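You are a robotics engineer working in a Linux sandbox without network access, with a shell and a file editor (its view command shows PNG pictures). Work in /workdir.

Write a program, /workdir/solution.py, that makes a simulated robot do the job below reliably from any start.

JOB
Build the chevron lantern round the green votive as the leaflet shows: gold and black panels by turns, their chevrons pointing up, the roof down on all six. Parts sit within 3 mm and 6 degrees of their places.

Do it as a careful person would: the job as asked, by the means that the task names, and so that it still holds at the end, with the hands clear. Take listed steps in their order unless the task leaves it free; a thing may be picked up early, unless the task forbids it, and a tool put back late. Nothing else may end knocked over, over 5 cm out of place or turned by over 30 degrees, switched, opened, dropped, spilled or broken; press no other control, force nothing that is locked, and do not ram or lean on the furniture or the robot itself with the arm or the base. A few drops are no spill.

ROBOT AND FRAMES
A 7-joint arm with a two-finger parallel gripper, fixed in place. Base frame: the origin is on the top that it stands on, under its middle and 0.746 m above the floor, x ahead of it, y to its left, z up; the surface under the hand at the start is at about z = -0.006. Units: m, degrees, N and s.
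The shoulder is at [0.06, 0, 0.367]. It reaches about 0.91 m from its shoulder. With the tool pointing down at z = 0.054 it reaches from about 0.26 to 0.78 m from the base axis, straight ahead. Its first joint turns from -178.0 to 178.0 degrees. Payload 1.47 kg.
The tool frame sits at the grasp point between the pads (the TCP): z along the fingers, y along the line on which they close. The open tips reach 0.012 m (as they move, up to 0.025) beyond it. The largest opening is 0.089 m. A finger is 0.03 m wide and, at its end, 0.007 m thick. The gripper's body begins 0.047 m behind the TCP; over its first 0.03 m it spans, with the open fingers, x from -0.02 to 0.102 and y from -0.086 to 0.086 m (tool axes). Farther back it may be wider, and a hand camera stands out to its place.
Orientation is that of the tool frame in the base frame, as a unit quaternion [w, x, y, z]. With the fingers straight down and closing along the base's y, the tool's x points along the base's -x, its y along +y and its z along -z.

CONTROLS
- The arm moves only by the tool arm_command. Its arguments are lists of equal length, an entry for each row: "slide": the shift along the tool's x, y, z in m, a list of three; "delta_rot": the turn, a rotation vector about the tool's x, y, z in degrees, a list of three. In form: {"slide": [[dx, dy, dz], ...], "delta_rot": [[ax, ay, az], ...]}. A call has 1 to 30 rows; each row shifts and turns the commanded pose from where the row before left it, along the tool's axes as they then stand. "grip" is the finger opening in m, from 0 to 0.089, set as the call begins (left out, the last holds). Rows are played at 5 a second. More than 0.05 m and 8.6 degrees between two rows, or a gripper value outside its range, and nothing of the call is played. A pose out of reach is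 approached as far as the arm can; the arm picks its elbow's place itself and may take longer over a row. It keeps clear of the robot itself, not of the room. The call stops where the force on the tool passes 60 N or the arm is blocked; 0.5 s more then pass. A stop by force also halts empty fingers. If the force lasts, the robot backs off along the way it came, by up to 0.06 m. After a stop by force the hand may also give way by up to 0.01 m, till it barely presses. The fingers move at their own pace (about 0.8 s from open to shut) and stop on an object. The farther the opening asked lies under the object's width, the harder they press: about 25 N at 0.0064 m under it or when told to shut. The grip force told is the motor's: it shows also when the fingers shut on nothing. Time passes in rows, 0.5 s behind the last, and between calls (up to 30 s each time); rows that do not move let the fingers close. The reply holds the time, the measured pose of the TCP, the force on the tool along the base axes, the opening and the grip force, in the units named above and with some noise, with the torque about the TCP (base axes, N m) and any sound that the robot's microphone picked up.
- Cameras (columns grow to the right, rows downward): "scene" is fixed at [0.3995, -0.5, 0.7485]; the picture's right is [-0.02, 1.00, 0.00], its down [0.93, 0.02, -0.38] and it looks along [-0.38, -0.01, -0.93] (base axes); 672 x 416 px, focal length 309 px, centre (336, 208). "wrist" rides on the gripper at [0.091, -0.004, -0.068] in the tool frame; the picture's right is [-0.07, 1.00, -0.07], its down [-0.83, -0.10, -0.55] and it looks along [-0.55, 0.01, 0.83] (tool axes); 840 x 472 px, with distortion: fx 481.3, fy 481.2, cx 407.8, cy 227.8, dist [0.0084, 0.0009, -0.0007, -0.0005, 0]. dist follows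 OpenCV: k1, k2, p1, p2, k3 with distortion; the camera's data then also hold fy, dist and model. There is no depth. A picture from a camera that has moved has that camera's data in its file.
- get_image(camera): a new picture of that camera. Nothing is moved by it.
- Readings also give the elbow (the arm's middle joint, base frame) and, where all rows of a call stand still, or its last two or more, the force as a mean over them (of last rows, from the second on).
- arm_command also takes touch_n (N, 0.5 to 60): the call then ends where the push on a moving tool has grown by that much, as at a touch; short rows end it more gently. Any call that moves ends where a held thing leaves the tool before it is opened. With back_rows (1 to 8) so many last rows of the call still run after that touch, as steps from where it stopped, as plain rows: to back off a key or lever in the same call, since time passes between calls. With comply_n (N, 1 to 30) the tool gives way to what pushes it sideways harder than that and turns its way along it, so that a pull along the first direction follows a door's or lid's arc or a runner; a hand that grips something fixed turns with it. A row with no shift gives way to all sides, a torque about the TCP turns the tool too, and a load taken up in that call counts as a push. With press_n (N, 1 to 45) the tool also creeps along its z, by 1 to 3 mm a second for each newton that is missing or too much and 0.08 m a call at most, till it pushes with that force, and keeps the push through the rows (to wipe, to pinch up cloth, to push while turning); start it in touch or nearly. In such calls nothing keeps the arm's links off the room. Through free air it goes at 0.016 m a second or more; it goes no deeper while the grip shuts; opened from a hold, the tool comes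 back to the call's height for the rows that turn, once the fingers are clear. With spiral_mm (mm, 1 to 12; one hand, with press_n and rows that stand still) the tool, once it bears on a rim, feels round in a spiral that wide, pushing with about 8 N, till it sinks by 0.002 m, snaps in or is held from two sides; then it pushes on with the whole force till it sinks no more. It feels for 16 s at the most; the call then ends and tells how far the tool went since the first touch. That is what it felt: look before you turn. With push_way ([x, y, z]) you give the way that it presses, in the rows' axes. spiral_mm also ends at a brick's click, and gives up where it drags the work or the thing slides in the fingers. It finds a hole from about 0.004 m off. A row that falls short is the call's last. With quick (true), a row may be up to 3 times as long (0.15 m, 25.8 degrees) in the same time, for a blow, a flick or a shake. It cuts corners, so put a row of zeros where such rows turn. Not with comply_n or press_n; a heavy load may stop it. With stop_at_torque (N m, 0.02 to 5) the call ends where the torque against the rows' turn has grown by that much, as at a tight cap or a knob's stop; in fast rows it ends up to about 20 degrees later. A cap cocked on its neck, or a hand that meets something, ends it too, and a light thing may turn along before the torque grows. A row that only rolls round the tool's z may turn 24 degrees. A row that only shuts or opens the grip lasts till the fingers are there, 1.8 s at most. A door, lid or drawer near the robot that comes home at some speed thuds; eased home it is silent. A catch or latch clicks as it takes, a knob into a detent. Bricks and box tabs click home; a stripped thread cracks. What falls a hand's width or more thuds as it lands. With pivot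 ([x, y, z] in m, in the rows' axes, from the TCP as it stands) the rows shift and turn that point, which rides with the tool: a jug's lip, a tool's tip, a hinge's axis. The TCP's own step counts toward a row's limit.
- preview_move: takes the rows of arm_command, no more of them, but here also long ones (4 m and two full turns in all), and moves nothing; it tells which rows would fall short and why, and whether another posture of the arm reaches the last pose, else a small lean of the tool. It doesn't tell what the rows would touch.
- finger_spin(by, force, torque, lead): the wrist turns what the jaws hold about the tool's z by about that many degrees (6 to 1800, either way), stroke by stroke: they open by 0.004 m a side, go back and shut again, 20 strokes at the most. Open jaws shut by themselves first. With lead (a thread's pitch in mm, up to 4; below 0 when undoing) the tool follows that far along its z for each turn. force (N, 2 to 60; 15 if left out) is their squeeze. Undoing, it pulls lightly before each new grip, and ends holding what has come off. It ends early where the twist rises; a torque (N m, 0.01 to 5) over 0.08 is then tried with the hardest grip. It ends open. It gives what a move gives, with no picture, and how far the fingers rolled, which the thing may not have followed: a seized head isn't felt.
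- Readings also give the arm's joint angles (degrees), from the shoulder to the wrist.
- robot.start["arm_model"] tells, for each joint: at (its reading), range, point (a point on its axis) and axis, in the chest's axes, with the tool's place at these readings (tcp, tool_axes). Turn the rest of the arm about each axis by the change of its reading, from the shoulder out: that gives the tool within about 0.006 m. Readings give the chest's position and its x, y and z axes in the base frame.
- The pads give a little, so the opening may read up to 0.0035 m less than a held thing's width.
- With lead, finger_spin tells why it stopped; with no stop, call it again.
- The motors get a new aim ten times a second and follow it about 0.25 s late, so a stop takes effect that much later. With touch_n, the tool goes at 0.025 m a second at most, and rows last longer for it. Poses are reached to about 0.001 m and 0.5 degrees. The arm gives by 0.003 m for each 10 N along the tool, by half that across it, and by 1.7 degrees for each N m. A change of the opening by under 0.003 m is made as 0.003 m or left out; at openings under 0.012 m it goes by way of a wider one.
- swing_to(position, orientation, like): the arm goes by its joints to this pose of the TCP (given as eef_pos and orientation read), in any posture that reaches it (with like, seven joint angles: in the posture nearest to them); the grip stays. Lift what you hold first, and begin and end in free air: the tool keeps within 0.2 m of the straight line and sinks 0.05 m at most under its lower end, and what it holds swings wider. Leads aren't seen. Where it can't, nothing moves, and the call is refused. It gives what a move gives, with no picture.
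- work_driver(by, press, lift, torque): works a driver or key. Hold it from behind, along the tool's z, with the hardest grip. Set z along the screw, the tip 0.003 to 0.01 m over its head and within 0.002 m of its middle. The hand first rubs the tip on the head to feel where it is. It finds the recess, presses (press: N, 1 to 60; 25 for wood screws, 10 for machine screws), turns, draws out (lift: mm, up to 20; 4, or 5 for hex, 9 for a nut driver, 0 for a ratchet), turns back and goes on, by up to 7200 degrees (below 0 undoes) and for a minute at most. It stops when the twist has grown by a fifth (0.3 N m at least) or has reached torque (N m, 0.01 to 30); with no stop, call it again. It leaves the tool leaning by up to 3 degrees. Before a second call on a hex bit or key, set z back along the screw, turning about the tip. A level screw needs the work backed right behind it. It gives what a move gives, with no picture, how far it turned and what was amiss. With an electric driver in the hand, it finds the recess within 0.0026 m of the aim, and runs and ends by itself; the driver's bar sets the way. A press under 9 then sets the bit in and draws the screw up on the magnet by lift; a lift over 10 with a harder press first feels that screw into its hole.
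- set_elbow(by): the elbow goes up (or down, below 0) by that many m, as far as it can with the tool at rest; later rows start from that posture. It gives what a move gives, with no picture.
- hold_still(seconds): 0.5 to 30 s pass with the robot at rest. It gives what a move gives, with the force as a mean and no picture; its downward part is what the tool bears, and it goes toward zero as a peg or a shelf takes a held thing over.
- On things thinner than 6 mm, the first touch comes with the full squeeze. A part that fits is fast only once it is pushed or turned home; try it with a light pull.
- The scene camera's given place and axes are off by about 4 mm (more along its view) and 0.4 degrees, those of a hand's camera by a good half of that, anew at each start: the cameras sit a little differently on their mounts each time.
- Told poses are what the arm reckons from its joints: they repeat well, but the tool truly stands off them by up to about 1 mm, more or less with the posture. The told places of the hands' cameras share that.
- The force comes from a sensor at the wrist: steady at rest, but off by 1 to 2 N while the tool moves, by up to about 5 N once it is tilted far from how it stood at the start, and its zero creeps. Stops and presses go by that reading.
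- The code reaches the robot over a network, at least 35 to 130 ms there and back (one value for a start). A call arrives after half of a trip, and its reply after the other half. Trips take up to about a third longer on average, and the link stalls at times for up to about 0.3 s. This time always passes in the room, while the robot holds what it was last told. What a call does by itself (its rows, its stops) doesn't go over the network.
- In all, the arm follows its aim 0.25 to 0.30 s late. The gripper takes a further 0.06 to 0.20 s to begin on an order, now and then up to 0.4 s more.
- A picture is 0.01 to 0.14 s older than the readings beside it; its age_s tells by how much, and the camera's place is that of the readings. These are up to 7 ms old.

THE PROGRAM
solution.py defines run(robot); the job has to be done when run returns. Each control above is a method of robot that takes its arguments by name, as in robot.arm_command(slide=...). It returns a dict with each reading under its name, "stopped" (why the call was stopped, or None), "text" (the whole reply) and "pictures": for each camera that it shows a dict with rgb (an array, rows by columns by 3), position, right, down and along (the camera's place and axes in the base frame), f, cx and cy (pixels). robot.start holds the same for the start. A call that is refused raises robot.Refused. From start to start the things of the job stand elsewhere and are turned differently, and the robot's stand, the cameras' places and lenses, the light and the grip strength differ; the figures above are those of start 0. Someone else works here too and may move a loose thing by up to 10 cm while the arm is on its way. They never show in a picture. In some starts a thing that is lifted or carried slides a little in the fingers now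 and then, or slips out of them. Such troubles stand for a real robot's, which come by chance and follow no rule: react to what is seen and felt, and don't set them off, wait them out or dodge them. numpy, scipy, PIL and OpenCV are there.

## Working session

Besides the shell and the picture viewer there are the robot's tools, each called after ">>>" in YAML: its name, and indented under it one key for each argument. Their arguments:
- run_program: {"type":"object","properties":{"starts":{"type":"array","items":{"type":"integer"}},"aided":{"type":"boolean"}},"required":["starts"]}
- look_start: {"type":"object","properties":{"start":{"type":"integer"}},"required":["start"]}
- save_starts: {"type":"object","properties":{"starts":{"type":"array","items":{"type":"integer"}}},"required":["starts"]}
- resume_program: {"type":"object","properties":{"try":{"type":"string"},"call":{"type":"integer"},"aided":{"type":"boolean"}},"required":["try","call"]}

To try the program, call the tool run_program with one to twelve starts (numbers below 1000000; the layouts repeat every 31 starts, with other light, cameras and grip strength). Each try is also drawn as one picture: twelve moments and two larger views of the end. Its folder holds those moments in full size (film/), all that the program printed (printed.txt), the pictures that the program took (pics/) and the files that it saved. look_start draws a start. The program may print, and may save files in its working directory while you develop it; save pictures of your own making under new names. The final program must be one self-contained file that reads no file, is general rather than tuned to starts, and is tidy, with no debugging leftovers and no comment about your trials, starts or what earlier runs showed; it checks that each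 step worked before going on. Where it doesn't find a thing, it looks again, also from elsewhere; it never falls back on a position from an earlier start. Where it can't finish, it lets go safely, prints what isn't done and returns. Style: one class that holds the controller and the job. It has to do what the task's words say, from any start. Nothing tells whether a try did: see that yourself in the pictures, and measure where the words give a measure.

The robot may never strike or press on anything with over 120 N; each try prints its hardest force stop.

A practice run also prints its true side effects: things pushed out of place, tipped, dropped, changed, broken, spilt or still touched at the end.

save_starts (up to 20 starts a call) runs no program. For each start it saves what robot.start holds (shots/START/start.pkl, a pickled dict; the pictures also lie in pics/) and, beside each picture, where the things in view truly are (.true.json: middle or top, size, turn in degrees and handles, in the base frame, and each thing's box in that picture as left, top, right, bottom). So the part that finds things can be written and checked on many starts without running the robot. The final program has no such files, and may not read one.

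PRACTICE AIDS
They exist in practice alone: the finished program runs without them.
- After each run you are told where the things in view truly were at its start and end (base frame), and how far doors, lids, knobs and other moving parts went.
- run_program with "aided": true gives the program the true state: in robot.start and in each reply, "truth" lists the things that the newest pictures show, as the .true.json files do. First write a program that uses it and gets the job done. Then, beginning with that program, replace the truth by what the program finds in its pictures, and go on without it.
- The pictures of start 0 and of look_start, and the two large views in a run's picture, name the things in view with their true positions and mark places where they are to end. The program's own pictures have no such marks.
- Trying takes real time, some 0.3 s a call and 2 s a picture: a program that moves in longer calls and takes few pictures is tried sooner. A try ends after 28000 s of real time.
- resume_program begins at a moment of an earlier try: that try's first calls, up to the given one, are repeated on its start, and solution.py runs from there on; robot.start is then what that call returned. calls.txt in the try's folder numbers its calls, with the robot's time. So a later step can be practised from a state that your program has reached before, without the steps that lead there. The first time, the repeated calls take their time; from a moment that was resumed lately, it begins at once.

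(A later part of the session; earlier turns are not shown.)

```bash
cd /workdir && sed -n 1,430p src/f_ctl.py
```

```text
# ---------------------------------------------------------------- controller and job

MODELS = {"base": BASE, "votive": VOTIVE, "holder": HOLDER, "roof": ROOF}
SLOTS = {"gold": [("base", i) for i in (0, 2, 4)], "black": [("base", i) for i in (1, 3, 5)],
         "holder": [("holder", i) for i in range(6)]}
LOAD_SPREAD = {"votive": [0.0003, 0.0003, 0.003, 0.3, 0.3, 0, 0], "roof": [0.002, 0.002, 0.003, 2, 2, 3, 0]}
ROW_GRAIN = np.array([1e-4] * 3 + [0.1] * 3)  # resolution of a row of arm_command
FELL_SHORT = "out of reach, approached as far as the arm can"
EASY_JOINTS = np.array([[-170, -90, -40, 37, -120, -85, -170], [170, 110, 40, 176, 120, 170, 170]])
LOOKOUT_Z = 0.34  # above the leaflets
CLEAR_H = 0.165  # above the tallest part of the kit, with room for a load that slides
SWING_H = 0.21  # with room for the sag of a swing
MOST_SETBACKS = 20
NEAREST = 0.25  # from the robot's axis, for a hand near the table
KIT_RANGE = 0.27  # from the base; lookouts stay this near, away from the walls
BASE_REACH = 0.64  # from the shoulder; up to here the arm serves all of the base's slots


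def hand_pose(position, facing, lean=0.0):
    """Fingers down with the camera looking toward facing; lean tips the fingers the other way."""
    return shift(*position) @ turn(z=facing) @ turn(y=180.0 + lean)


def plumb(hand):
    """The hand's pose with its fingers turned straight down."""
    return about(hand[:3, 3], turn(*righting(-hand[:3, 2]))) @ hand


def tips_at(site, lean, gap):
    """The hand's pose, leaning from a site's z axis, with the leading corners of its finger tips at the site."""
    return site @ turn(y=lean) @ shift(np.sign(lean) * 0.015, 0, -tip_reach(gap))


class LanternBuilder:
    def __init__(self, robot):
        self.robot = robot
        start = robot.start
        model, chest = start["arm_model"], shift(*start["chest position"])
        chest[:3, :3] = np.transpose(start["chest axes"])
        self.joint_points = apply(chest, model["point"])
        self.joint_axes = unit(model["axis"] @ chest[:3, :3].T)
        self.joint_zero = np.array(model["at"])
        self.tool_zero = chest @ shift(*model["tcp"])
        self.tool_zero[:3, :3] = Rotation.from_matrix(chest[:3, :3] @ np.transpose(model["tool_axes"])).as_matrix()
        self.shoulder = self.joint_points[0] * [1, 1, 0]
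        self.load = None  # the held body, in the tool's axes
        self.read(start)
        self.tool[:3, :3] = self.tool_zero[:3, :3]
        self.aim, self.adrift = self.tool.copy(), False  # the commanded pose; whether it is only estimated
        self.camera_on_tool = np.linalg.inv(self.tool) @ make_view(start["pictures"]["wrist"]).told
        self.mount = np.eye(4)
        self.table_z, self.size = -0.005, None
        self.parts = {}  # name: body
        self.slotted = {}  # (part, slot): panel in that part's axes, named by its colour
        self.strays = []  # parts that were lost or laid aside; those not seen since have no support
        self.seated = False  # whether the votive stands in the base
        self.vacated = None  # where the votive first stood
        self.ground = None  # map of the distance from unknown ground
        self.tried = []  # the hand's poses on fallen panels so far
        self.drags = self.regrips = 0  # since a panel was last set
        self.setbacks = 0

    # -- reach

    def forward(self, joints):
        """Tool pose, joint points and joint axes at the given joint angles."""
        pose, points, axes = np.eye(4), [], []
        for point, axis, angle in zip(self.joint_points, self.joint_axes, joints - self.joint_zero):
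            points.append(apply(pose, point))
            axes.append(pose[:3, :3] @ axis)
            pose = pose @ about(point, turn(*axis * angle))
        return pose @ self.tool_zero, np.array(points), np.array(axes)

    def bearing(self, pose):
        return heading(pose[:3, 3] - self.shoulder)

    def radius(self, pose):
        return np.linalg.norm((pose[:3, 3] - self.shoulder)[:2])

    def polar(self, radius, bearing, z):
        return apply(turn(z=bearing), [radius, 0, z]) + self.shoulder

    def twist(self, pose):
        """The hand's turn from the middle of the wrist's range, where the camera faces the robot."""
        return wrap(heading(pose[:3, 1]) + 90 - self.bearing(pose))

    def posture(self, pose):
        """The elbow-up joint angles for a tool pose, or None where it is out of easy reach."""
        joints = np.array([self.bearing(pose), 15, 0, 105, 0, 55, -self.twist(pose)])
        ease, limits = np.array([1, 1, 0.2, 1, 0.4, 1, 1]), EASY_JOINTS.copy()
        if tilt_of(pose) < 145:
            limits[1, 3] -= 10  # a leaning hand needs more room in the crook of the elbow
        for _ in range(40):
            now, points, axes = self.forward(joints)
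            miss = (difference(now, pose).reshape(2, 3) @ now[:3, :3].T * [[1], [np.radians(0.3)]]).ravel()
            if np.linalg.norm(miss) < 5e-4:
                return joints
            slope = np.r_[np.cross(axes, now[:3, 3] - points).T, 0.3 * axes.T] * ease
            step = ease * np.degrees(slope.T @ np.linalg.solve(slope @ slope.T + 1e-5 * np.eye(6), miss))
            joints = np.clip(joints + step * min(1.0, 20 / np.abs(step).max()), *limits)
        return None

    def reaches(self, *poses):
        return all(self.posture(pose) is not None for pose in poses)

    def has_room(self, pose, gap, obstacles, target=()):
        """Whether the hand keeps clear of table, obstacles and target; the fingers may just touch down."""
        hand, fingers = body(hand_model(round(gap, 4)), pose), body(finger_model(round(gap, 4)), shift(z=0.003) @ pose)
        return self.is_clear(fingers, obstacles, 0.001) and self.is_clear(hand, [*obstacles, *target], 0.005)

    def is_clear(self, thing, others, margin):
        return corners(thing)[:, 2].min() > self.table_z + margin and all(clearance(thing, o) > margin for o in others)

    def over_known_ground(self, thing):
        """Whether the low parts of a body are where nothing unknown stands on the table."""
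        points = apply(thing.pose, thing.model.dots * thing.size)
        return np.sum(self.ground[cells(points[points[:, 2] < 0.2])] == 0) <= 0.01 * len(points)

    def room(self, spot, others):
        """About the distance from a spot to unknown ground, the robot or the other bodies."""
        return min(self.ground[cells(spot)], np.hypot(*spot[:2]) - NEAREST,
                   *(np.hypot(*(spot - middle(o))[:2]) - 0.07 for o in others))

    def keel(self, pose):
        """The point under the fingers or their load that is as low as any part of them or the hand."""
        points = apply(pose, np.r_[rectangle(0.03, 0.03, 0.025), corners(self.load) if self.load else [[0, 0, 0.025]]])
        return np.r_[points[:, :2].mean(axis=0), min(points[:, 2].min(), apply(pose, hand_model(0.089).corners)[:, 2].min())]

    def eased(self, pose):
        """The pose, tipped away from or toward the robot as little as brings it into reach."""
        axis = apply(turn(z=self.bearing(pose)), [0, np.sign(0.45 - self.radius(pose)), 0])
        tipped = (about(self.keel(pose), turn(*axis * angle)) @ pose for angle in range(0, 40, 3))
        return next((p for p in tipped if self.reaches(p)), pose)

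    def way_to(self, pose, height):
        """Poses that lead round the shoulder to above a pose, with the hand and its load over a height."""
        def raised(p):
            return self.eased(shift(z=max(0.0, self.table_z + height - self.keel(p)[2])) @ p)

        ends = raised(self.aim), raised(pose)
        begin, end = (np.array([self.radius(p), self.bearing(p), p[2, 3], self.bearing(p) + self.twist(p)]) for p in ends)
        roll = end[3] - begin[3]
        tip = difference(ends[0], turn(z=-roll) @ ends[1])[3:]
        way = []
        for t in np.linspace(0, 1, int(max(*np.abs(end - begin) / [0.07, 9, 1, 25], np.linalg.norm(tip) / 15)) + 2):
            between = turn(z=roll * t) @ ends[0] @ turn(*tip * t)
            between[:3, 3] = self.polar(*(begin + (end - begin) * t)[:3])
            way.append(raised(between))
        return way

    def may_pass(self, way, gap, obstacles, target=()):
        """Whether the hand has room at some low poses, also among things that are no part of the kit."""
        return all(tilt_of(pose) > 118 and abs(self.twist(pose)) < 155 and np.hypot(*apply(pose, -0.1 * UP)[:2]) > NEAREST
                   and self.over_known_ground(body(hand_model(round(gap, 4)), pose))
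                   and self.has_room(pose, gap, obstacles, target) for pose in way)

    def may_carry(self, way):
        """Whether the arm can take its load along a low way, without a leap of its joints."""
        others, loads = self.scenery(), [body(self.load.model, pose @ self.load.pose, self.size) for pose in way]
        return (all(self.over_known_ground(load) and self.is_clear(load, others, 0.01) for load in loads)
                and self.may_pass(way, self.gap + 0.02, others) and self.reaches(*way)
                and np.abs(np.diff([self.joints, *map(self.posture, way)], axis=0)).max() < 40)

    # -- motion

    def read(self, reply):
        """Takes in a reply's readings; tells why the call ended early, if it did."""
        self.tool = shift(*reply["eef_pos"])
        self.tool[:3, :3] = Rotation.from_quat(np.roll(reply["orientation"], -1)).as_matrix()
        self.joints, self.gap = np.array(reply["joint angles"]), reply["finger_gap"]
        self.reply, self.force = reply, np.array(reply["force"])  #DBG
        if 'sound' in reply: log('! sound t%.0f' % reply['time'], reply.get('sound'))  #DBG
        if self.load and self.gap < self.load.least_gap:
            log('! lost', self.reply['time'], self.tool[:3, 3], reply["stopped"])  #DBG
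            self.aim, self.adrift = self.tool, True
            self.lose(self.held())
            raise RuntimeError("a part slipped out of the fingers")
        return reply["stopped"] or reply.get(FELL_SHORT)

    def swing(self, pose, joints):
        """Goes to a pose by the joints, which also makes the commanded pose exactly known."""
        quaternion = np.roll(Rotation.from_matrix(pose[:3, :3]).as_quat(), 1)
        try:
            reply = self.robot.swing_to(position=pose[:3, 3].tolist(), orientation=quaternion.tolist(), like=joints.tolist())
        except self.robot.Refused:
            return False
        self.adrift = bool(self.read(reply))
        self.aim = self.tool if self.adrift else pose
        return not self.adrift

    def play(self, poses, speed, spin, rest, **options):
        """Moves in straight lines through the poses; tells why it stopped short, if it did."""
        path, stopped = [self.aim], None
        for pose in poses:
            begin, step = path[-1], difference(path[-1], pose)
            count = int(max(np.linalg.norm(step[:3]) / speed, np.linalg.norm(step[3:]) / spin) * 5) + 1
            path += [begin @ nudge(step * (i + 1) / count) for i in range(count)]
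        path = path[1:] + [path[-1]] * rest
        while path and not stopped:
            rows, passed = [], []
            for pose in path[:30]:
                row = np.round(difference(self.aim, pose) / ROW_GRAIN) * ROW_GRAIN
                rows.append(row.round(4).tolist())
                passed += [self.aim @ nudge(row * t) for t in np.linspace(0, 1, 21)]
                self.aim = passed[-1]
            del path[:30]
            stopped = self.read(self.robot.arm_command(
                slide=[r[:3] for r in rows], delta_rot=[r[3:] for r in rows], **options))
            if stopped:
                self.aim = min(passed, key=lambda p: np.linalg.norm((p - self.tool) * [0.05, 0.05, 0.05, 1]))
                self.adrift = True
        return stopped

    def move(self, *poses, speed=0.2, spin=40.0, rest=2, **options):
        stopped = self.play(poses, speed, spin, rest, **options)
        if stopped:
            raise RuntimeError(f"the arm stopped: {stopped}")

    def feel(self, *poses, speed=0.006, force=3.0, **options):
        """Moves slowly till something is touched; tells whether it was."""
        return bool(self.play(poses, speed, 5.0, 1, touch_n=force, **options))

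    def rise(self, height, speed=0.08):
        self.move(self.eased(shift(z=height) @ self.aim), speed=speed)
        if self.adrift:
            self.swing(self.aim, self.joints)

    def travel(self, pose, **options):
        """Up, round the shoulder and down to a pose; straight there if it is close by."""
        step = difference(self.aim, pose)
        if np.linalg.norm((pose - self.aim)[:2, 3]) < 0.008 and np.linalg.norm(step[3:]) < 8:
            return self.move(pose, **options)
        if not self.load and abs(self.joints[2]) > 75:  # the elbow has wandered aside
            log('! elbow aside', self.joints)  #DBG
            self.unfold()
        self.move(*self.way_to(pose, CLEAR_H), pose, **options)

    def swing_over(self, pose):
        """Gets above a pose by the joints, turning only while upright, so that the wrist does not wind up.

        A panel that is held only by its edges stays as low as there is room.
        """
        for stage in (plumb(self.aim), plumb(pose), pose):
            lower = (self.way_to(stage, h) for h in (0.04, 0.07, 0.11, 0.15) if self.load and self.load.model is FRETTED)
            way = next(filter(self.may_carry, lower), None) or self.way_to(stage, SWING_H)
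            log('  swing over at %.2f' % (self.keel(way[0])[2] - self.table_z), len(way))  #DBG
            self.play(way[:1], 0.1, 40, 0)
            arrivals = [self.swing(stop, self.posture(stop)) for stop in filter(self.reaches, way)]
        if not any(arrivals[-2:]):
            raise RuntimeError("the arm does not get into the posture it needs")

    def clasp(self, thing, width):
        """Shuts the fingers on a body, and checks that they hold something of its width."""
        shut = max(0.0, 0.9 * width - 0.007)
        self.move(grip=shut)
        log('clasp gap %.4f want %.4f' % (self.gap, width), self.force, mm(difference(self.aim, self.tool)), self.joints)  #DBG
        if not 0.9 * width - 0.001 < self.gap < 1.2 * width + 0.001:
            raise RuntimeError("the fingers missed a part")
        self.load = body(thing.model, np.linalg.inv(self.tool) @ thing.pose, self.size, thing.name)
        self.load.least_gap, self.load.source = 0.6 * self.gap + 0.4 * shut, self.aim

    def release(self):
        self.load = None
        self.move(grip=min(self.gap + 0.012, 0.089))
        self.rise(0.07)

    def held(self):
        return body(self.load.model, self.tool @ self.load.pose, self.size, self.load.name)

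    def carrying(self, pose):
        """The hand's pose that puts the load at a pose."""
        return pose @ np.linalg.inv(self.load.pose)

    def lose(self, thing):
        """Notes where a part was last, to look for it from there."""
        self.load = None
        self.strays.append(thing)

    def set_down(self, pose):
        """Lowers the load till it rests, with the hand at about the given pose, and lets go."""
        self.swing_over(pose)
        self.travel(shift(z=0.04) @ pose)
        self.feel(shift(z=-0.01) @ pose, speed=0.012)
        self.lose(self.held())
        self.release()

    # -- seeing

    def look(self):
        """A picture from the hand camera, whose pose also tells the tool's to more digits."""
        view = make_view(self.robot.get_image(camera="wrist")["pictures"]["wrist"], self.mount)
        self.tool = view.told @ np.linalg.inv(self.camera_on_tool)
        view.hiding = [body(finger_model(self.gap, 0.002), self.tool)]
        log('  look t%.0f' % self.reply['time'], 'aim err', mm(difference(self.aim, self.tool)), self.joints)  #DBG
        if self.load:
            if self.load.model is not PANEL:
                self.see_load(view)
            view.hiding.append(self.held())
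        return view

    def look_round(self, place, twists=(-120, 0, 120), height=0.29):
        """Slanting pictures of a place from several sides."""
        views = []
        for twist in sorted(twists, reverse=bool(self.twist(self.aim) > 0)):
            facing = self.bearing(shift(*place)) + 180 + twist
            spot = shift(*place + apply(turn(z=facing), [-0.07, 0, 0]))
            position = self.polar(np.clip(self.radius(spot), 0.3, 0.66), self.bearing(spot), height)
            self.travel(self.eased(hand_pose(position, facing)), grip=0.089)
            views.append(self.look())
        return views

    def see_load(self, view):
        """Measures how a part that shows its face sits in the fingers, where it may have slid or turned."""
        pose, grip = self.held().pose, self.load.pose
        if self.load.model is FRETTED:
            if abs(unit(middle(self.held()) - view.pose[:3, 3]) @ pose[:3, 1]) < 0.5:
                return
            turned = [self.tool @ about(tip_reach(self.gap) * UP, turn(y=a)) @ grip for a in range(-48, 49, 6)]
        else:
            turned = [pose @ turn(z=wrap(a, 60)) for a in np.arange(0, self.load.model.period or 1, 6)]
        guesses = [shift(z=-drop) @ guess for drop in np.arange(0, 0.016, 0.005) for guess in turned]
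        spread = LOAD_SPREAD.get(self.load.name, FREELY)
        thing = best_fit([view], self.load, guesses, spread, reaches=(14, 9, 6, 4))
        thing = fit([view], thing, spread)
        log('  load', show(thing), mm(difference(pose, thing.pose)))  #DBG
        if thing.support > (0.7 if thing.model is FRETTED else 0.5) and thing.seen > 0.15:
            self.load.pose = np.linalg.inv(self.tool) @ thing.pose

    def scenery(self, *without):
        """Every known body but the named parts and the panels named as (part, slot)."""
        things = dict(self.parts)
        for key, panel in self.slotted.items():
            things[key] = body(PANEL, self.parts[key[0]].pose @ panel.pose, self.size)
        return [thing for key, thing in things.items() if key not in without] + [s for s in self.strays if s.support]

    def lookout(self, pose):
        """The hand's pose for a look at a place from high above and a little aside."""
        radius = np.clip(self.radius(pose) - 0.045, 0.33, 0.62)
        lean = np.clip(26 + np.degrees(np.arctan2(self.radius(pose) - radius - 0.045, 0.43)), 0, 42)
        bearing = self.bearing(pose) + np.degrees(np.copysign(0.08, self.bearing(self.aim) - self.bearing(pose)) / radius)
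        position = self.polar(radius, bearing, LOOKOUT_Z)
        if "base" in self.parts:
            astray = (position - self.parts["base"].pose[:3, 3]) * [1, 1, 0]
            position -= unit(astray) * max(0.0, np.linalg.norm(astray) - KIT_RANGE)
        return hand_pose(position, bearing + 180, lean)

    def candidates(self, view, name):
        """What looks like the named part in a picture, apart from the other known parts."""
        found = detect(view, MODELS[name], self.table_z, self.size, count=4)
        log('  cand', name, [(t.pose[:2, 3].round(3).tolist(), round(float(t.score), 2), round(float(t.support), 2)) for t in found])  #DBG
        taken = [part.pose[:2, 3] for key, part in self.parts.items() if key != name]
        return [t for t in found if t.score > 0.2 and (
            t.support > 0.8 or all(np.linalg.norm(t.pose[:2, 3] - p) > 0.05 for p in taken))]

    def overviews(self, name):
        """Pictures in which to search for a part: where it was, from the scene camera, and all round."""
        last = next((thing for thing in [*self.strays, *self.parts.values()] if thing.name == name), None)
        if last:
            self.travel(self.lookout(last.pose))
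            yield self.look()
        else:
            yield make_view(self.robot.start["pictures"]["scene"])
        perch = self.lookout(self.parts["base"].pose) if "base" in self.parts else self.aim
        self.travel(perch)
        yield self.look()
        yield make_view(self.robot.get_image(camera="scene")["pictures"]["scene"])
        place = self.polar(min(self.radius(perch), 0.52), self.bearing(perch), LOOKOUT_Z)
        for twist in (140, 70, 0, -70, -140):
            self.travel(hand_pose(place, self.bearing(perch) + 180 + twist))
            yield self.look()

    def leads(self, name):
        """Places where a part may be: likely ones as they are seen, doubtful ones last."""
        doubtful = []
        for view in self.overviews(name):
            found = self.candidates(view, name)
            yield from (t for t in found if t.score > 0.4)
            doubtful += found
        yield from sorted(doubtful, key=lambda t: -t.score)[:6]

    def search(self, name):
        """Finds a part on the table, confirming it with a look from above."""
        tried = []
        for lead in self.leads(name):
            if sum(np.linalg.norm(lead.pose[:3, 3] - p) < 0.04 for p in tried) > 1:
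                continue
            tried.append(lead.pose[:3, 3])
            self.travel(self.lookout(lead.pose))
            view = self.look()
            for thing in self.candidates(view, name):
                agreed = lead.score > 0.4 and np.linalg.norm((thing.pose - lead.pose)[:3, 3]) < 0.015
                if (thing.score > 0.4 or agreed) and thing.support > MODELS[name].enough:
                    log('found', name, show(thing))  #DBG
                    self.note(name, thing)
                    return view
        raise RuntimeError(f"the {name} was not found")

    def note(self, name, thing):
        """Records a part, turned as nearly as it was before, so that its slots keep their numbers."""
        if name in self.parts and thing.model.period:
            yaw = difference(self.parts[name].pose, thing.pose)[5]
            thing.pose = thing.pose @ turn(z=wrap(yaw, thing.model.period) - yaw)
        self.parts[name], thing.name = thing, name
        self.strays = [stray for stray in self.strays if stray.name != name]
        if name == "base" and self.seated:
            self.note("votive", body(VOTIVE, thing.pose @ shift(z=SEAT_FLOOR * self.size), self.size))

    def refit(self, views, name):
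        """Refines the pose of a part; False where the pictures show that it is not in its known place."""
        known = body(MODELS[name], self.parts[name].pose, self.size)
        spread, others = np.array([0.004, 0.004, 0.0005, 0, 0, 3 if known.model.period else 0, 0]), self.scenery(name)
        near, far = fit(views, known, spread / 12, others), fit(views, known, spread, others, (14, 10, 6, 4, 2.5, 2))
        thing = near if near.support > far.support - 0.03 else far
        log('  refit', name, show(thing), 'moved', mm(difference(known.pose, thing.pose)))  #DBG
        if near.seen > 0.08 and thing.support > known.model.enough:
            self.note(name, thing)
            return True
        unmoved = np.linalg.norm((thing.pose - known.pose)[:3, 3]) < 0.0015
        return near.seen <= 0.08 or (unmoved and thing.support > 0.75 * known.model.enough)

    def hover(self, name, plan, **options):
        """Goes to the pose that plan() gives for a part, and sees that the part is still there."""
        for _ in range(4):
            self.travel(plan(), **options)
            view = self.look()
            if self.refit([view], name):
                return view
            log('! not there', name)  #DBG
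            self.search(name)
        raise RuntimeError(f"the {name} cannot be located")
```

```bash
cd /workdir && sed -n 431,760p src/f_ctl.py
```

```text
    def see_base(self):
        return self.hover("base", lambda: self.lookout(self.parts["base"].pose))

    def seat(self, key):
        """The pose of an upright panel in a slot, given as (part, slot)."""
        name, slot = key
        if name == "holder":
            return self.parts[name].pose @ shift(*np.multiply([*HOLDER_SLOTS[slot], HOLDER_FLOOR], self.size))
        return self.parts[name].pose @ turn(z=60.0 * slot) @ shift(0, SLOT_AT * self.size, SLOT_FLOOR * self.size)

    def see_panel(self, views, key):
        """The best fit of a panel in a slot, where it may lean either way."""
        upright = body(PANEL, self.seat(key), self.size)
        leaning = [upright.pose @ about(0.007 * UP, turn(x=lean)) for lean in np.linspace(-5.2, 5.2, 17)]
        panel = best_fit(views, upright, leaning, [0.001, 0.0003, 0.0004, 0.5, 0.1, 0.4, 0], self.scenery(key), (5, 3, 2))
        log('   panel', *key, 'sup %.2f seen %.2f' % (panel.support, panel.seen), mm(difference(upright.pose, panel.pose)))  #DBG
        return panel

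    def note_panel(self, key, pose, colour):
        self.slotted[key] = body(PANEL, np.linalg.inv(self.parts[key[0]].pose) @ pose, self.size, colour)

    # -- preparation

    def unfold(self):
        """Lifts the hand and brings the arm into its elbow-up posture."""
        bearing = self.bearing(self.aim)
        for radius in (0.42, 0.5, 0.36):
            pose = hand_pose(self.polar(radius, bearing, LOOKOUT_Z + 0.05), bearing + 180)
            self.play([shift(*(pose - self.aim)[:3, 3] * part) @ self.aim for part in (UP, 1)], 0.2, 40, 0)
            if self.swing(pose, self.posture(pose)):
                return
        self.move(*self.way_to(pose, CLEAR_H), pose)

    def calibrate(self):
        """Measures the kit's size, the table's height and the camera's mount from views of the base."""
        self.search("base")
        base, views = self.parts["base"], []
        bearing, radius = self.bearing(base.pose), min(self.radius(base.pose), 0.66)
        for height, twist, lean in ((0.26, 0, 15), (0.18, -100, 0), (0.18, 100, 0), (0.175, 0, 0)):
            self.travel(self.eased(hand_pose(self.polar(radius, bearing, self.table_z + height), bearing + 180 + twist, lean)))
            views.append(self.look())
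        sizes, spread = base.size * np.array([0.96, 1, 1.04]), [0.005, 0.005, 0.005, 0, 0, 3, 0.04]
        base, mount = reconcile(views, [fit([v], align(v, BASE, base.pose[:3, 3], sizes), spread) for v in views])
        for view in views:
            view.pose = view.pose @ mount
        log('reconciled', show(base), mm(difference(np.eye(4), mount)))  #DBG
        base = fit(views, base, spread, (), (7, 5, 4, 2.5, 2, 2), [0.003] * 3 + [0.3] * 3)
        log('calib', show(base), mm(difference(np.eye(4), mount @ base.mount)))  #DBG
        if base.support < 0.8:
            raise RuntimeError("the base cannot be measured")
        self.mount, self.size, self.table_z = mount @ base.mount, base.size, base.pose[2, 3]
        self.note("base", base)

    def survey_holder(self):
        """Sees which way the holder's slots run and which panel stands in which."""
        views = [self.search("holder")]
        holder, keys = self.parts["holder"], [("holder", i) for i in range(6)]
        for twists in ((), (-120, 0, 120)):
            views += self.look_round(middle(holder), twists)
            layouts = []
            for holder.pose in (holder.pose, holder.pose @ turn(z=90)):
                layouts.append((holder.pose, [self.see_panel(views, key) for key in keys]))
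            holder.pose, panels = max(layouts, key=lambda layout: sum(p.support for p in layout[1]))
            yellow = np.mean([[yellowness(v, p, [q for q in panels if q is not p]) for p in panels] for v in views], axis=0)
            log('yellow', np.round(yellow, 2))  #DBG
            if np.diff(np.sort(yellow))[2] > 0.2 and min(p.support for p in panels) > PANEL.enough:
                for key, panel, gold in zip(keys, panels, yellow > np.median(yellow)):
                    self.note_panel(key, panel.pose, "gold" if gold else "black")
                return
        raise RuntimeError("three gold and three black panels are not seen in the holder")

    # -- votive

    def find_upright(self, name):
        """Finds the votive or the roof, standing it up if it has toppled."""
        try:
            self.search(name)
        except RuntimeError:
            if not any(self.rescue(stray) for stray in list(self.strays) if stray.name == name):
                raise
            self.search(name)

    def take(self, name, grasp, width, opening):
        """Picks up the votive or the roof, seeing to the last that it is where it was."""
        self.hover(name, lambda: shift(z=0.045) @ grasp(), grip=opening)
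        if self.feel(grasp(), speed=0.025) or not self.refit([self.look()], name):
            raise RuntimeError(f"the {name} is not between the fingers")
        self.clasp(self.parts[name], width)
        del self.parts[name]
        self.rise(0.02)

    def votive_grasp(self):
        votive = self.parts["votive"]
        for twist, lean in product((0, 35, -35, 70, -70), (0, 8, -8, 16, -16, 24, 32)):
            waist = votive.pose[:3, 3] + (VOTIVE_H * self.size - 0.024) * UP
            hand = hand_pose(waist, self.bearing(votive.pose) + 180 + twist, lean) @ shift(z=-0.008)
            if self.has_room(hand, 0.08, self.scenery("votive"), [votive]) and self.reaches(hand, shift(z=0.045) @ hand):
                return hand
        raise RuntimeError("the votive is out of reach")

    def draw_base_near(self):
        """Slides a base at the edge of the arm's reach a little closer, by the votive in its seat."""
        base = self.parts["base"]
        for distance in np.arange(min(self.radius(base.pose) - BASE_REACH, 0.035), 0.005, -0.005):
            pull = apply(turn(z=self.bearing(base.pose)), [-distance, 0, 0])
            if clearance(body(BASE, shift(*pull) @ base.pose, self.size), self.parts["holder"]) > 0.01:
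                lifted = shift(z=0.002) @ self.aim
                self.move(lifted, shift(*pull + 0.002 * unit(pull)) @ lifted, shift(*pull) @ lifted,
                          shift(*pull) @ self.aim, speed=0.015)
                base.pose = shift(*pull) @ base.pose
                log('pulled', distance, self.force)  #DBG
                return

    def place_votive(self):
        if not self.seated:
            self.find_upright("votive")
            if self.vacated is None:
                self.vacated = self.parts["votive"].pose
            self.take("votive", self.votive_grasp, 2 * VOTIVE_R * self.size, 0.08)
            self.seat_votive()
        votive = fit([self.see_base()], self.parts["votive"], [0.002, 0.002, 0.001, 0, 0, 0, 0])
        log('seated votive', show(votive), mm(difference(self.parts["votive"].pose, votive.pose)))  #DBG
        if votive.support < 0.4:
            self.seated = False
            raise RuntimeError("the votive is not seen in its seat")

    def seat_votive(self):
        yaw = heading(self.held().pose[:3, 0]) - self.bearing(self.aim)

        def hand(height):
            base = self.parts["base"].pose
            floor = base[:3, 3] + SEAT_FLOOR * self.size * UP
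            return self.carrying(shift(*floor + height * UP) @ turn(z=self.bearing(base) + yaw))

        self.hover("base", lambda: hand(0.09))
        self.move(hand(0.03), speed=0.1, rest=0)
        touched = self.feel(hand(-0.006), speed=0.01, force=5)
        self.look()
        log('votive down at', mm(difference(hand(0), self.tool)))  #DBG
        if not touched or self.tool[2, 3] > hand(0.008)[2, 3]:
            raise RuntimeError("the votive did not enter its seat")
        self.draw_base_near()
        self.seated = True
        self.note("base", self.parts["base"])
        self.release()

    # -- panels

    def panel_grasp(self, key):
        """The hand's pose on the top of a panel in the holder, or None where it cannot get there."""
        def hand(flip, lean):
            depth = min(0.016, 0.037 + 0.0019 * lean)
            return self.seat(key) @ turn(z=flip) @ shift(z=PANEL_H * self.size - depth) @ turn(x=180) @ turn(y=lean)

        flips = sorted((0, 180), key=lambda flip: abs(self.twist(hand(flip, 0))))
        poses = (hand(flip, lean) for lean, flip in product((0, -5, 5, -10, 10, -15, 15, -20, 20, 30), flips))
        others, target = self.scenery(key), [body(PANEL, self.seat(key), self.size)]
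        return next((p for p in poses if abs(self.twist(p)) < 125 and self.has_room(p, 0.02, others, target)
                     and self.reaches(p, shift(z=0.055) @ p)), None)

    def pick_panel(self, key, grasp):
        """Takes a panel by its faces out of the holder."""
        grip = np.linalg.inv(self.seat(key)) @ grasp
        view = self.hover("holder", lambda: shift(z=0.055) @ self.seat(key) @ grip, grip=0.02)
        panel = self.see_panel([view], key)
        log('pick', key, self.slotted[key].name, 'yellow %.2f' % yellowness(view, panel, []))  #DBG
        if panel.support < PANEL.enough:
            self.lose(body(PANEL, self.seat(key), self.size, self.slotted.pop(key).name))
            raise RuntimeError("a panel is not in its place in the holder")
        along, across = difference(self.seat(key), panel.pose @ shift(z=PANEL_H * self.size))[:2]
        foot, opening = self.seat(key) @ shift(x=along), max(0.02, 2 * abs(across) + 0.009)
        if self.feel(foot @ grip, speed=0.025, grip=opening) or self.see_panel([self.look()], key).support < 0.3:
            raise RuntimeError("the panel is not between the fingers")
        self.clasp(body(PANEL, foot, self.size, self.slotted[key].name), PANEL_T * self.size)
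        del self.slotted[key]
        self.move(shift(z=0.025) @ self.aim, speed=0.03, rest=0)

    def vacancies(self, *kinds):
        """The free slots of the holder, or those of the base that are meant for a colour."""
        return [key for kind in kinds for key in SLOTS[kind] if key not in self.slotted]

    def insert_panel(self, key, flip):
        """Puts the held panel into a slot, one corner first.

        Tipped, and set back along the slot, the panel sinks till its lower edge meets the slot's
        rear end. That touch tells its height. It then slides forward, straightens and goes down.
        """
        corner, depth = [PANEL_W * self.size / 2, 0, 0], (BASE_H - SLOT_FLOOR) * self.size

        def hand(along, height, tip=0.0, across=0.0):
            foot = self.seat(key) @ turn(z=flip) @ shift(along, across, depth + height)
            return self.carrying(foot @ about(corner, turn(y=tip)))

        for doubt, aside in ((0, 0), (0.0005, 0), (0.0015, 0.0012), (0.0015, -0.0012), (0.0035, 0.0024), (0.0035, -0.0024)):
            back, front = -0.005 - doubt, 0.0008 + doubt
            self.hover(key[0], lambda: hand(0, 0.04))
            self.move(hand(back, 0.034, 5, aside), spin=15, rest=0)
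            if self.feel(hand(back, -0.02, 5, aside), speed=0.008, force=2.5):
                slid = self.tool[2, 3] - hand(back, -0.004 * self.size, 5)[2, 3]
                log(' slid %.1f' % (slid * 1000), self.force)  #DBG
                self.load.pose = self.load.pose @ shift(z=-slid)
                self.move(hand(back, -0.0025, 5, aside), hand(front, -0.0025, 5, aside), speed=0.006, rest=0)
                touched = self.feel(hand(front, -0.007, 2, aside), hand(doubt, -0.011, 0, aside),
                                    hand(doubt, -depth - 0.008, 0, aside), force=8)
                log(' down at', mm(difference(hand(0, -depth) @ self.load.pose, self.held().pose)), self.force, self.joints)  #DBG
                if touched and self.tool[2, 3] < hand(0, 0.002 - depth)[2, 3]:
                    return self.leave_panel(key)
                self.load.pose = self.load.pose @ shift(z=slid)
            log('! insertion failed', key, mm(difference(hand(0, 0) @ self.load.pose, self.held().pose)))  #DBG
            self.rise(0.025)
        raise RuntimeError("a panel does not go into its slot")

    def leave_panel(self, key):
        """Lets go of a panel in a slot, and sees that it stands there."""
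        colour = self.load.name
        self.note_panel(key, self.seat(key), colour)
        self.release()
        views = [self.look()]
        panel = self.see_panel(views, key) if self.refit(views, key[0]) else None
        if not panel or panel.support < PANEL.enough:
            self.lose(body(PANEL, self.seat(key), self.size, self.slotted.pop(key).name))
            raise RuntimeError("a panel is not seen in its slot")
        self.note_panel(key, panel.pose, colour)
        self.drags = self.regrips = 0

    def clearing_move(self, stray, sources):
        """The slots from and to which a panel goes to make room round a fallen one; or None."""
        def distance(key):
            return clearance(stray, body(PANEL, self.seat(key), self.size))

        sources = sorted(sources, key=distance)
        if not sources or distance(sources[0]) > 0.06:
            return None
        for key in sources:
            if self.slotted[key].name == stray.name:
                return key, max(self.vacancies(stray.name), key=distance)
        aside = max(self.vacancies("holder"), key=distance)
        return (sources[0], aside) if distance(aside) > distance(sources[0]) + 0.015 else None

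    def next_move(self):
        """The slots from and to which a panel goes next, gold first; a hemmed-in fallen one is freed before."""
        sources = [key for key in SLOTS["holder"] if key in self.slotted and self.panel_grasp(key) is not None]
        for stray in (stray for stray in self.strays if stray.support):
            if move := self.clearing_move(stray, sources):
                return move
            if (self.drags < 4 or not sources) and (stroke := self.plan_drag(stray)):
                self.drag(*stroke)
                raise RuntimeError("a fallen panel had to be drawn out")
        if not sources:
            raise RuntimeError("no panel is left that can be taken")
        first = min(sources, key=lambda key: (self.slotted[key].name != "gold", -self.radius(self.seat(key))))
        return first, self.vacancies(self.slotted[first].name)[0]

    def place_panels(self):
        """Fills the base; a fallen panel is fetched as soon as the hand can get at it."""
        while self.vacancies("gold", "black"):
            if any(self.rescue(stray) for stray in list(self.strays)):
                continue
            source, key = self.next_move()
            self.pick_panel(source, self.panel_grasp(source))
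            hands = {flip: self.carrying(self.seat(key) @ turn(z=flip) @ shift(z=0.015) @ turn(y=5)) for flip in (0, 180)}
            self.insert_panel(key, min(hands, key=lambda flip: (not self.reaches(hands[flip]), abs(self.twist(hands[flip])))))

    # -- fallen parts

    def sightings(self, views, model, place, guesses):
        """Fits of a loose part near a place, the best first."""
        def plausible(thing):
            return (self.is_clear(thing, [o for o in others if o.model is VOTIVE], -0.006)
                    and all(np.linalg.norm(middle(thing) - middle(o)) > 0.022 for o in others if o.name not in MODELS))

        def refined(poses):
            hops = (0, -0.5, 0.5, -1, 1) if model is FRETTED else (0,)
            poses = [pose @ shift(z=hop * CHEVRON_PITCH * self.size) for pose, hop in product(poses, hops)]
            return list(filter(plausible, (fit(views, body(model, pose, self.size), FREELY, others) for pose in poses)))

        others = self.scenery()
        found = refined(guesses)
        if max(map(evidence, found), default=0) < 0.8:
            found += refined(seek(views, model, np.r_[place[:2], self.table_z], self.size, others))
        found.sort(key=evidence, reverse=True)
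        log('  seek', [('%.2f %.2f' % (q.support, q.seen)) for q in found[:4]])  #DBG
        return found

    def find_stray(self, last):
        """Looks for a part round its last place and round the kit; also maps the free ground."""
        model = MODELS.get(last.name, FRETTED)
        for place in (middle(last), middle(self.parts["holder"]), middle(self.parts["base"])):
            views = self.look_round(place)
            for name in ("holder", "base", "roof"):
                if name != last.name and (name not in self.parts or not self.refit(views, name)):
                    self.search(name)
            for key, known in self.slotted.items():
                self.note_panel(key, self.see_panel(views, key).pose, known.name)
            found = self.sightings(views, model, place, [last.pose])
            if not found or evidence(found[0]) < 0.4:
                continue
            views += self.look_round(middle(found[0]), (-60, 60))
            for thing in self.sightings(views, model, middle(found[0]), [f.pose for f in found[:4]])[:1]:
                log('stray', show(thing), 'middle', middle(thing).round(3), 'roll %.0f' % np.degrees(np.arcsin(thing.pose[2, 0])), TRUE(self, thing))  #DBG
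                if evidence(thing) > 0.62:
                    views += self.look_round(self.polar(0.48, self.bearing(self.vacated), 0))
                    self.ground = known_ground(views, self.table_z, [thing, *self.scenery()])
                    thing.name, thing.pose = last.name, self.see_mouth(thing) if model is VOTIVE else self.settled(thing)
                    return thing
        return None

    def see_mouth(self, votive):
        """The votive's pose with its z axis toward the end that shows the wax, and its y axis upward."""
        other = votive.pose @ shift(z=VOTIVE_H * self.size) @ turn(x=180)
        twists = [np.clip(wrap(heading(pose[:3, 2]) - self.bearing(pose)), -140, 140) for pose in (votive.pose, other)]
        views = self.look_round(middle(votive), twists, 0.19)
        log('mouth', [round(float(greenness(views, body(VOTIVE, p, self.size), self.scenery())), 2) for p in (votive.pose, other)])  #DBG
        pose = min((votive.pose, other), key=lambda p: greenness(views, body(VOTIVE, p, self.size), self.scenery()))
        return pose @ turn(z=heading(pose[2]) - 90)

    def settled(self, thing):
        """A body's pose, made level if it is a panel that lies flat on the table or on the holder."""
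        for z in self.table_z + (np.array([0, HOLDER_H]) + PANEL_T / 2) * self.size:
            if np.ptp(corners(thing)[:, 2]) < 0.007 and abs(middle(thing)[2] - z) < 0.0035:
                return shift(*thing.pose[:2, 3], z) @ turn(z=heading(thing.pose[:3, 2]) + 90) @ turn(x=90)
        return thing.pose

    def awkwardness(self, hand):
        """Grows with the hand's lean and twist, and with each time that such a pose was tried."""
        repeats = sum(np.linalg.norm(difference(hand, pose) / np.repeat([0.02, 20], 3)) < 1 for pose in self.tried)
        return ((180 - tilt_of(hand)) / 45) ** 2 + (self.twist(hand) / 180) ** 2 + 0.5 * repeats

    def grasp_sites(self, model):
```

```bash
cd /workdir && sed -n 761,1029p src/f_ctl.py; cat dev/dbg.py; cat dev/ed.py
```

```text
        """Where the fingers may close on a part: (site, model when so held, width, weakness by depth)."""
        if model is VOTIVE:
            return [(shift(z=0.45 * VOTIVE_H * self.size) @ turn(z=angle) @ turn(y=90), model,
                     2 * VOTIVE_R * self.size, {0.018: 0.0, 0.01: 0.3}) for angle in range(0, 360, 15)]
        if model is ROOF:
            return [(shift(z=ROOF_H * self.size) @ turn(z=angle) @ turn(y=180), model,
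                     2 * CHIMNEY * self.size, {0.017: 0.0}) for angle in (0, 60, 120)]
        w, t, h = np.array([PANEL_W, PANEL_T, PANEL_H]) * self.size
        rim = [(0, 1, 180), (0, 0, 0), *((x, z, -180 * x) for x in (0.5, -0.5) for z in (0.85, 0.6, 0.2))]
        faces = [(shift(x * w, 0, z * h) @ turn(y=way), PANEL, t, {0.026: 0.0, 0.018: 0.2}) for x, z, way in rim]
        edges = [(shift(z=z * h) @ turn(x=side) @ turn(z=90), FRETTED, w, {0.01: 0.5, 0.006: 0.8, 0.002: 1.2})
                 for z in (0.88, 0.78, 0.68, 0.58, 0.48, 0.35, 0.2) for side in (90, -90)]
        return edges + faces

    def stray_grasps(self, thing):
        """The grasps on a loose part for which the hand has room."""
        others, sites = self.scenery(), self.grasp_sites(thing.model)
        for (site, model, width, depths), flip, lean in product(sites, (0, 180), range(-75, 76, 5)):
            for depth, weakness in depths.items():
                hand = tips_at(thing.pose @ site @ turn(z=flip) @ shift(z=depth), lean, width)
                way = [hand, hand @ shift(z=-0.03), shift(z=0.04) @ hand @ shift(z=-0.03), shift(z=0.04) @ hand]
                if self.may_pass(way, width + 0.01, others, [thing]):
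                    lever = np.linalg.norm((middle(thing) - (thing.pose @ site)[:3, 3])[:2])
                    yield SimpleNamespace(way=way, model=model, width=width, grip=np.linalg.inv(hand) @ thing.pose,
                                          cost=self.awkwardness(hand) + weakness + 4 * lever)
                    break

    def free_spots(self):
        """Roomy places on the table, the best first."""
        others = self.scenery()
        spots = [self.polar(radius, self.bearing(self.vacated) + angle, self.table_z)
                 for radius in np.arange(0.3, 0.62, 0.03) for angle in range(-40, 41, 4)]
        return sorted((spot for spot in spots if self.room(spot, others) > 0.06), key=lambda spot: (
            0.1 * np.linalg.norm(spot - self.vacated[:3, 3]) - min(self.room(spot, others), 0.16)))[:30]

    def stand_for(self, grip, gap, name):
        """The best (hand's pose, slot, yaw) to stand up a part that is held in a given way, or None."""
        if not self.has_room(shift(z=self.table_z) @ np.linalg.inv(grip), gap + 0.012, []):
            return None
        if name in MODELS:
            places = [(shift(*spot), None, yaw) for spot, yaw in product(self.free_spots()[:12], range(0, 360, 20))]
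        else:
            places = [(self.seat(key), key, yaw) for key, yaw in product(self.vacancies(name, "holder"), (0, 180))]
        stands = [(place @ turn(z=yaw) @ np.linalg.inv(grip), key, yaw) for place, key, yaw in places]
        for hand, key, yaw in sorted(stands, key=lambda stand: self.awkwardness(stand[0])):
            way = [hand, shift(z=0.012) @ hand @ grip @ turn(y=5) @ np.linalg.inv(grip), shift(z=0.06) @ hand]
            if self.may_pass(way, gap + 0.012, self.scenery()) and self.reaches(*way):
                return hand, key, yaw
        return None

    def plan_rescue(self, thing):
        """The best grasp from which a loose part can be stood up, or else laid down better."""
        grasps = sorted(self.stray_grasps(thing), key=lambda g: g.cost + ((180 - tilt_of(g.grip)) / 45) ** 2)
        direct = (g for g in grasps if tilt_of(g.grip) > 123
                  and self.reaches(*g.way) and self.stand_for(g.grip, g.width, thing.name))
        indirect = (g for g in sorted(grasps, key=lambda g: g.cost)[:120] if self.regrips < 3
                    and self.reaches(*g.way) and self.bed_for(thing, g.grip, g.width) is not None)
        return next(direct, None) or next(indirect, None)

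    def plan_drag(self, panel):
        """A pose of the shut fingers on a loose panel, and a slide that gives it more room; or None."""
        def room(slide):
            return self.room(middle(panel) + slide, others)

        def unhindered(slide):
            stages = (body(PANEL, shift(*slide * t) @ panel.pose, self.size) for t in (0.15, 0.3, 0.5, 0.75, 1))
            return all(self.over_known_ground(stage) and all(
                clearance(stage, o) > min(clearance(panel, o) - 0.001, 0.002) for o in others) for stage in stages)

        others = [o for o in self.scenery() if o is not panel]
        sites = apply(panel.pose, np.outer((0.5, 0.1, 0.92), PANEL_H * self.size * UP))
        hands = (tips_at(hand_pose(site + 0.003 * UP, facing), lean, 0.0)
                 for site, facing, lean in product(sites, range(0, 360, 20), (0, 20, 40, 55)))
        hands = sorted((h for h in hands if self.may_pass([h, shift(z=0.05) @ h], 0.0, others, [panel])), key=self.awkwardness)
        slides = [s for length in (0.09, 0.06, 0.03) for s in ring(length, 0, 90) if room(s) > room(0) + 0.012 and unhindered(s)]
        for slide, hand in product(sorted(slides, key=room, reverse=True), hands):
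            way = [shift(*slide * t) @ hand for t in (1, 0.5, 0)]
            if self.may_pass(way, 0.0, others) and self.reaches(*way, shift(z=0.05) @ hand):
                return hand, slide
        return None

    def drag(self, hand, slide):
        """Slides a loose panel along under the lightly pressed finger tips."""
        log('drag lean %.0f twist %.0f' % (180 - tilt_of(hand), self.twist(hand)), slide.round(3))  #DBG
        self.tried.append(hand)
        self.drags += 1
        self.swing_over(hand)
        self.travel(shift(z=0.04) @ hand, grip=0.0)
        if self.feel(shift(z=-0.01) @ hand, speed=0.012):
            self.play([self.aim] * 4 + [shift(*slide) @ self.aim], 0.006, 5, 0, press_n=5, push_way=(-hand[2, :3]).tolist())
            self.aim, self.adrift = self.tool, True
        self.rise(0.05)

    def bed_for(self, thing, grip, gap):
        """The hand's pose that lays a part on a roomy patch of the table, to be stood up from there; or None."""
        others, spots, pose = self.scenery(), [] if thing.model is ROOF else self.free_spots(), thing.pose
        levellings = sorted((righting(side * pose[:3, 1]) for side in (1, -1)), key=np.linalg.norm)
        ways = (90, -90, 120, -120, 0, 140, -140, 65, -65)
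        for share, levelling, spot, way in product((1, 0.7, 0.4), levellings, spots, ways):
            toward = self.bearing(shift(*spot)) + 180 + way
            yaw = toward - heading((turn(*levelling) @ pose)[:3, 2])
            laid = body(thing.model, turn(z=yaw) @ turn(*levelling * share) @ pose, self.size)
            hand = laid.pose @ np.linalg.inv(grip)
            lowest = np.r_[corners(laid), apply(hand, finger_model(gap).corners)][:, 2].min()
            hand = shift(*(spot - middle(laid))[:2], self.table_z - lowest) @ hand
            regrasps = [tips_at(hand_pose(spot + off, toward), 45, PANEL_W) @ shift(z=-0.03) for off in ring(0.02, 0, 4)]
            if (self.may_pass([hand], gap + 0.004, others) and self.may_pass(regrasps, 0.06, others)
                    and self.reaches(*regrasps, hand, shift(z=0.07) @ hand)):
                log('lay flat', share, way, spot.round(2), 'lean %.0f room %.2f' % (180 - tilt_of(hand), self.room(spot, others)))  #DBG
                return hand
        return None

    def rescue(self, stray):
        """Brings a fallen part one step nearer to standing; False where it cannot be got at."""
        stray.support = 0.0
        thing, remaining = self.find_stray(stray), [s for s in self.strays if s is not stray]
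        if not thing:
            return False
        for key in self.vacancies(thing.name, "holder") if thing.model is FRETTED else ():
            if tilt_of(thing.pose) < 8 and np.linalg.norm((thing.pose - self.seat(key))[:3, 3]) < 0.004:
                log('stray stands in', key)  #DBG
                self.note_panel(key, thing.pose, thing.name)
                self.strays = remaining
                return True
        grasp = self.plan_rescue(thing)
        self.strays = [*remaining, thing]
        if not grasp:
            log('! no grasp')  #DBG
            return False
        log('grasp', 'edge' if grasp.width > 0.01 else 'face', 'lean %.0f twist %.0f then %.0f cost %.2f' % (180 - tilt_of(grasp.way[0]), self.twist(grasp.way[0]), 180 - tilt_of(grasp.grip), grasp.cost), np.linalg.inv(grasp.grip)[:3, 3].round(3))  #DBG
        self.pick_stray(thing, grasp)
        self.strays = remaining
        self.rise(0.025, speed=0.03)
        self.look()
        self.stand_up()
        return True

    def stand_up(self):
        """Stands the held panel in a slot, or another part on the table; else lays it down for a better grip."""
        stand = self.stand_for(self.load.pose, self.gap, self.load.name)
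        log('stand', stand and (stand[1], 'lean %.0f twist %.0f' % (180 - tilt_of(stand[0]), self.twist(stand[0]))))  #DBG
        if not stand:
            self.regrips += 1
            bed = self.bed_for(self.held(), self.load.pose, self.gap)
            self.set_down(self.load.source if bed is None else bed)
            raise RuntimeError("a fallen part has to be gripped anew")
        hand, key, yaw = stand
        if key:
            self.swing_over(hand)
            self.insert_panel(key, yaw)
        else:
            self.set_down(hand)
        self.unfold()

    def pick_stray(self, thing, grasp):
        """Closes in along the fingers, which may come to rest on what the part lies on, and grips it."""
        self.tried.append(grasp.way[0])
        self.swing_over(grasp.way[1])
        self.travel(grasp.way[1], grip=grasp.width + 0.01)
        seen = fit([self.look()], thing, np.multiply(FREELY, 0.1), [o for o in self.scenery() if o is not thing])
        log('  close', show(seen), mm(difference(thing.pose, seen.pose)))  #DBG
        if seen.seen > 0.3 and seen.support < 0.3:
            raise RuntimeError("the fallen part has moved")
        if self.feel(grasp.way[0] @ shift(z=0.004), speed=0.01):
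            short = difference(self.tool, grasp.way[0])[2]
            log('  touched %.1f short' % (short * 1000), self.force)  #DBG
            if short > 0.006:
                raise RuntimeError("something is in the fingers' way")
            self.move(grasp.way[0] @ shift(z=tip_reach(self.gap) - tip_reach(grasp.width) - short + 0.0002), rest=0)
        self.clasp(body(grasp.model, thing.pose, self.size, thing.name), grasp.width)

    # -- roof

    def roof_grasp(self):
        roof = self.parts["roof"]
        pose = roof.pose
        flats = sorted(wrap(heading(pose[:3, 0]) - self.bearing(pose), 60) + np.arange(-60, 61, 60), key=abs)
        options = [*product(sorted(range(-20, 41, 4), key=abs), flats), *product((40, 44, 48), flats[0] * np.array([0.6, 0.3, 0]))]
        for lean, twist in options:
            facing, slant = self.bearing(pose) + 180 + twist, np.sin(np.radians(lean))
            tips = apply(turn(z=facing), [-0.004 * slant, 0, ROOF_NECK * self.size + 0.002 + 0.012 * abs(slant)])
            hand = hand_pose(pose[:3, 3] + tips, facing, lean) @ shift(z=-tip_reach(2 * CHIMNEY * self.size))
            if self.has_room(hand, 0.062, self.scenery("roof"), [roof]) and self.reaches(hand, shift(z=0.045) @ hand):
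                log('  roof lean', lean, 'twist %.0f flat %.0f' % (twist, flats[0]))  #DBG
                return hand
        raise RuntimeError("the roof is out of reach")

    def roof_seat(self):
        return self.parts["base"].pose @ shift(z=(SLOT_FLOOR + PANEL_H - GROOVE_DEPTH) * self.size)

    def seat_roof(self):
        """Lowers the held roof till its groove has taken the tops of all six panels."""
        def hand(height, x=0.0, y=0.0):
            hands = [self.carrying(self.roof_seat() @ shift(x, y, height) @ turn(z=60.0 * i)) for i in range(6)]
            return min(hands, key=lambda pose: abs(self.twist(pose) - twist))

        twist = 0.0
        self.look()
        twist = self.twist(hand(0))
        for x, y, _ in [(0, 0, 0), (0, 0, 0), *ring(0.002, 0, 6)]:
            self.hover("base", lambda: hand(0.046))
            self.move(hand(0.031, x, y), speed=0.05, rest=0)
            touched = self.feel(hand(0.007, x, y), hand(0.004), hand(-0.007), speed=0.008, force=5)
            log('roof down at', mm(difference(hand(0) @ self.load.pose, self.held().pose)), self.force, self.joints)  #DBG
            if touched and self.tool[2, 3] < hand(0.002)[2, 3]:
                self.note("roof", self.held())
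                return self.release()
            log('! roof not down')  #DBG
            self.rise(0.025)
        raise RuntimeError("the roof does not go down on the panels")

    def place_roof(self):
        self.see_base()
        self.find_upright("roof")
        for tolerance in (0.002, 0.0025, 0.003):
            self.take("roof", self.roof_grasp, 2 * CHIMNEY * self.size, 0.062)
            self.seat_roof()
            views = self.look_round(middle(self.parts["roof"]))
            roof = fit(views, self.parts["roof"], FREELY, (), (10, 6, 4, 2.5, 2))
            if roof.support < 0.5 or not self.refit(views, "base"):
                break
            self.note("roof", roof)
            log('roof sits', show(roof), mm(difference(self.roof_seat(), roof.pose)))  #DBG
            x, y, z = (roof.pose - self.roof_seat())[:3, 3]
            if np.linalg.norm([x, y, max(z, 0)]) < tolerance and tilt_of(roof.pose) < 2:
                return
            log('! roof off')  #DBG
        raise RuntimeError("the roof is not seen to sit squarely on the lantern")

    # -- the job

    def let_go(self):
        """Frees the hand, putting what it holds back where it was taken."""
        for action in (lambda: self.rise(0.03), lambda: self.set_down(self.load.source)):
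            if self.load:
                with suppress(RuntimeError):
                    action()
        with suppress(RuntimeError):
            if self.load:
                self.feel(shift(z=self.table_z - self.keel(self.aim)[2] - 0.005) @ self.aim, speed=0.025)
                self.lose(self.held())
            self.release()
        with suppress(RuntimeError):
            self.unfold()

    def attempt(self, step):
        """Repeats a step till it is done; False where there were too many setbacks."""
        while self.setbacks < MOST_SETBACKS:
            try:
                step()
                return True
            except (RuntimeError, self.robot.Refused) as setback:
                log('! setback t%.0f' % self.reply['time'], step.__name__, setback)  #DBG
                print(f"Setback: {setback}")
                self.setbacks += 1
                self.let_go()
        return False

    def build(self):
        steps = [(self.unfold, "raising the arm"), (self.calibrate, "measuring the base"),
                 (self.survey_holder, "finding the panels"), (self.place_votive, "seating the votive"),
                 (self.place_panels, "setting the panels"), (self.place_roof, "putting on the roof")]
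        while steps and self.attempt(steps[0][0]):
            del steps[0]
        print("Not done: " + ", ".join(words for _, words in steps) if steps else "The lantern is built.")


def run(robot):
    LanternBuilder(robot).build()


import pickle, traceback
np.set_printoptions(suppress=True, linewidth=200)
LOG = []
def log(*a): LOG.append(' '.join(' '.join(str(x).split()) if i else str(x) for i, x in enumerate(a)))
def mm(d): return (d * [1000, 1000, 1000, 1, 1, 1]).round(2)
def show(b): return '%s yaw %.2f tilt %.2f k %.4f sup %.2f seen %.2f rms %.2f'%(np.round(b.pose[:3,3]*1000,1),heading(b.pose[:3,0]),tilt_of(b.pose),b.size,b.support,b.seen,getattr(b,'rms',0))
class Rec:
    def __init__(s, r): s.r = r; s.start = r.start; s.Refused = r.Refused; s.calls = [('start', {}, s.pack(r.start))]
    def pack(s, o):
        o = dict(o); o['pictures'] = {k: {**v, 'rgb': cv2.imencode('.png', np.asarray(v['rgb']))[1]} for k, v in o.get('pictures', {}).items()}; return o
    def __getattr__(s, n):
        def f(**kw):
            try: o = getattr(s.r, n)(**kw)
            except s.Refused as e:
                s.calls.append((n, kw, str(e))); log('REFUSED', n, e); raise
            s.calls.append((n, kw, s.pack(o)))
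            if n == 'get_image': log('#%d %s' % (len(s.calls) - 1, kw['camera']))
            return o
        return f
_run = run
def run(robot):
    r = Rec(robot)
    try: _run(r)
    except Exception:
        log(traceback.format_exc()); print(traceback.format_exc().strip().split('\n')[-1][:120])
    open('log.txt', 'w').write('\n'.join(LOG) + '\n'); pickle.dump(r.calls, open('rec.pkl', 'wb'))
def TRUE(b, p):
    T = [o['truth'] for _, _, o in b.robot.calls if isinstance(o, dict) and 'truth' in o]
    T = [t for t in T[-1] if 'chevron panel' in t['name'] or t['name'] in ('green votive','lantern roof')] if T else []
    if not T: return ''
    t = min(T, key=lambda t: np.linalg.norm(t['centre'] - middle(p)))
    return 'TRUE %s err %s tilt %d' % (t['name'][0], ((middle(p) - t['centre']) * 1000).round(1), t['tilt'])
import re
class F:
    def __init__(s,p): s.p=p; s.s=open(p).read()
    def __enter__(s): return s
    def __exit__(s,e,*a):
        if e is None: open(s.p,'w').write(s.s)
    def rep(s,a,b):
        assert s.s.count(a)==1,(s.s.count(a),a); s.s=s.s.replace(a,b)
    def repf(s,name,new):
        a=s.s.index('    def %s('%name); m=re.search(r'\n    (def |# --)|\n\ndef ',s.s[a+5:]); s.s=s.s[:a]+new.lstrip('\n')+s.s[a+5+m.start():]
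```

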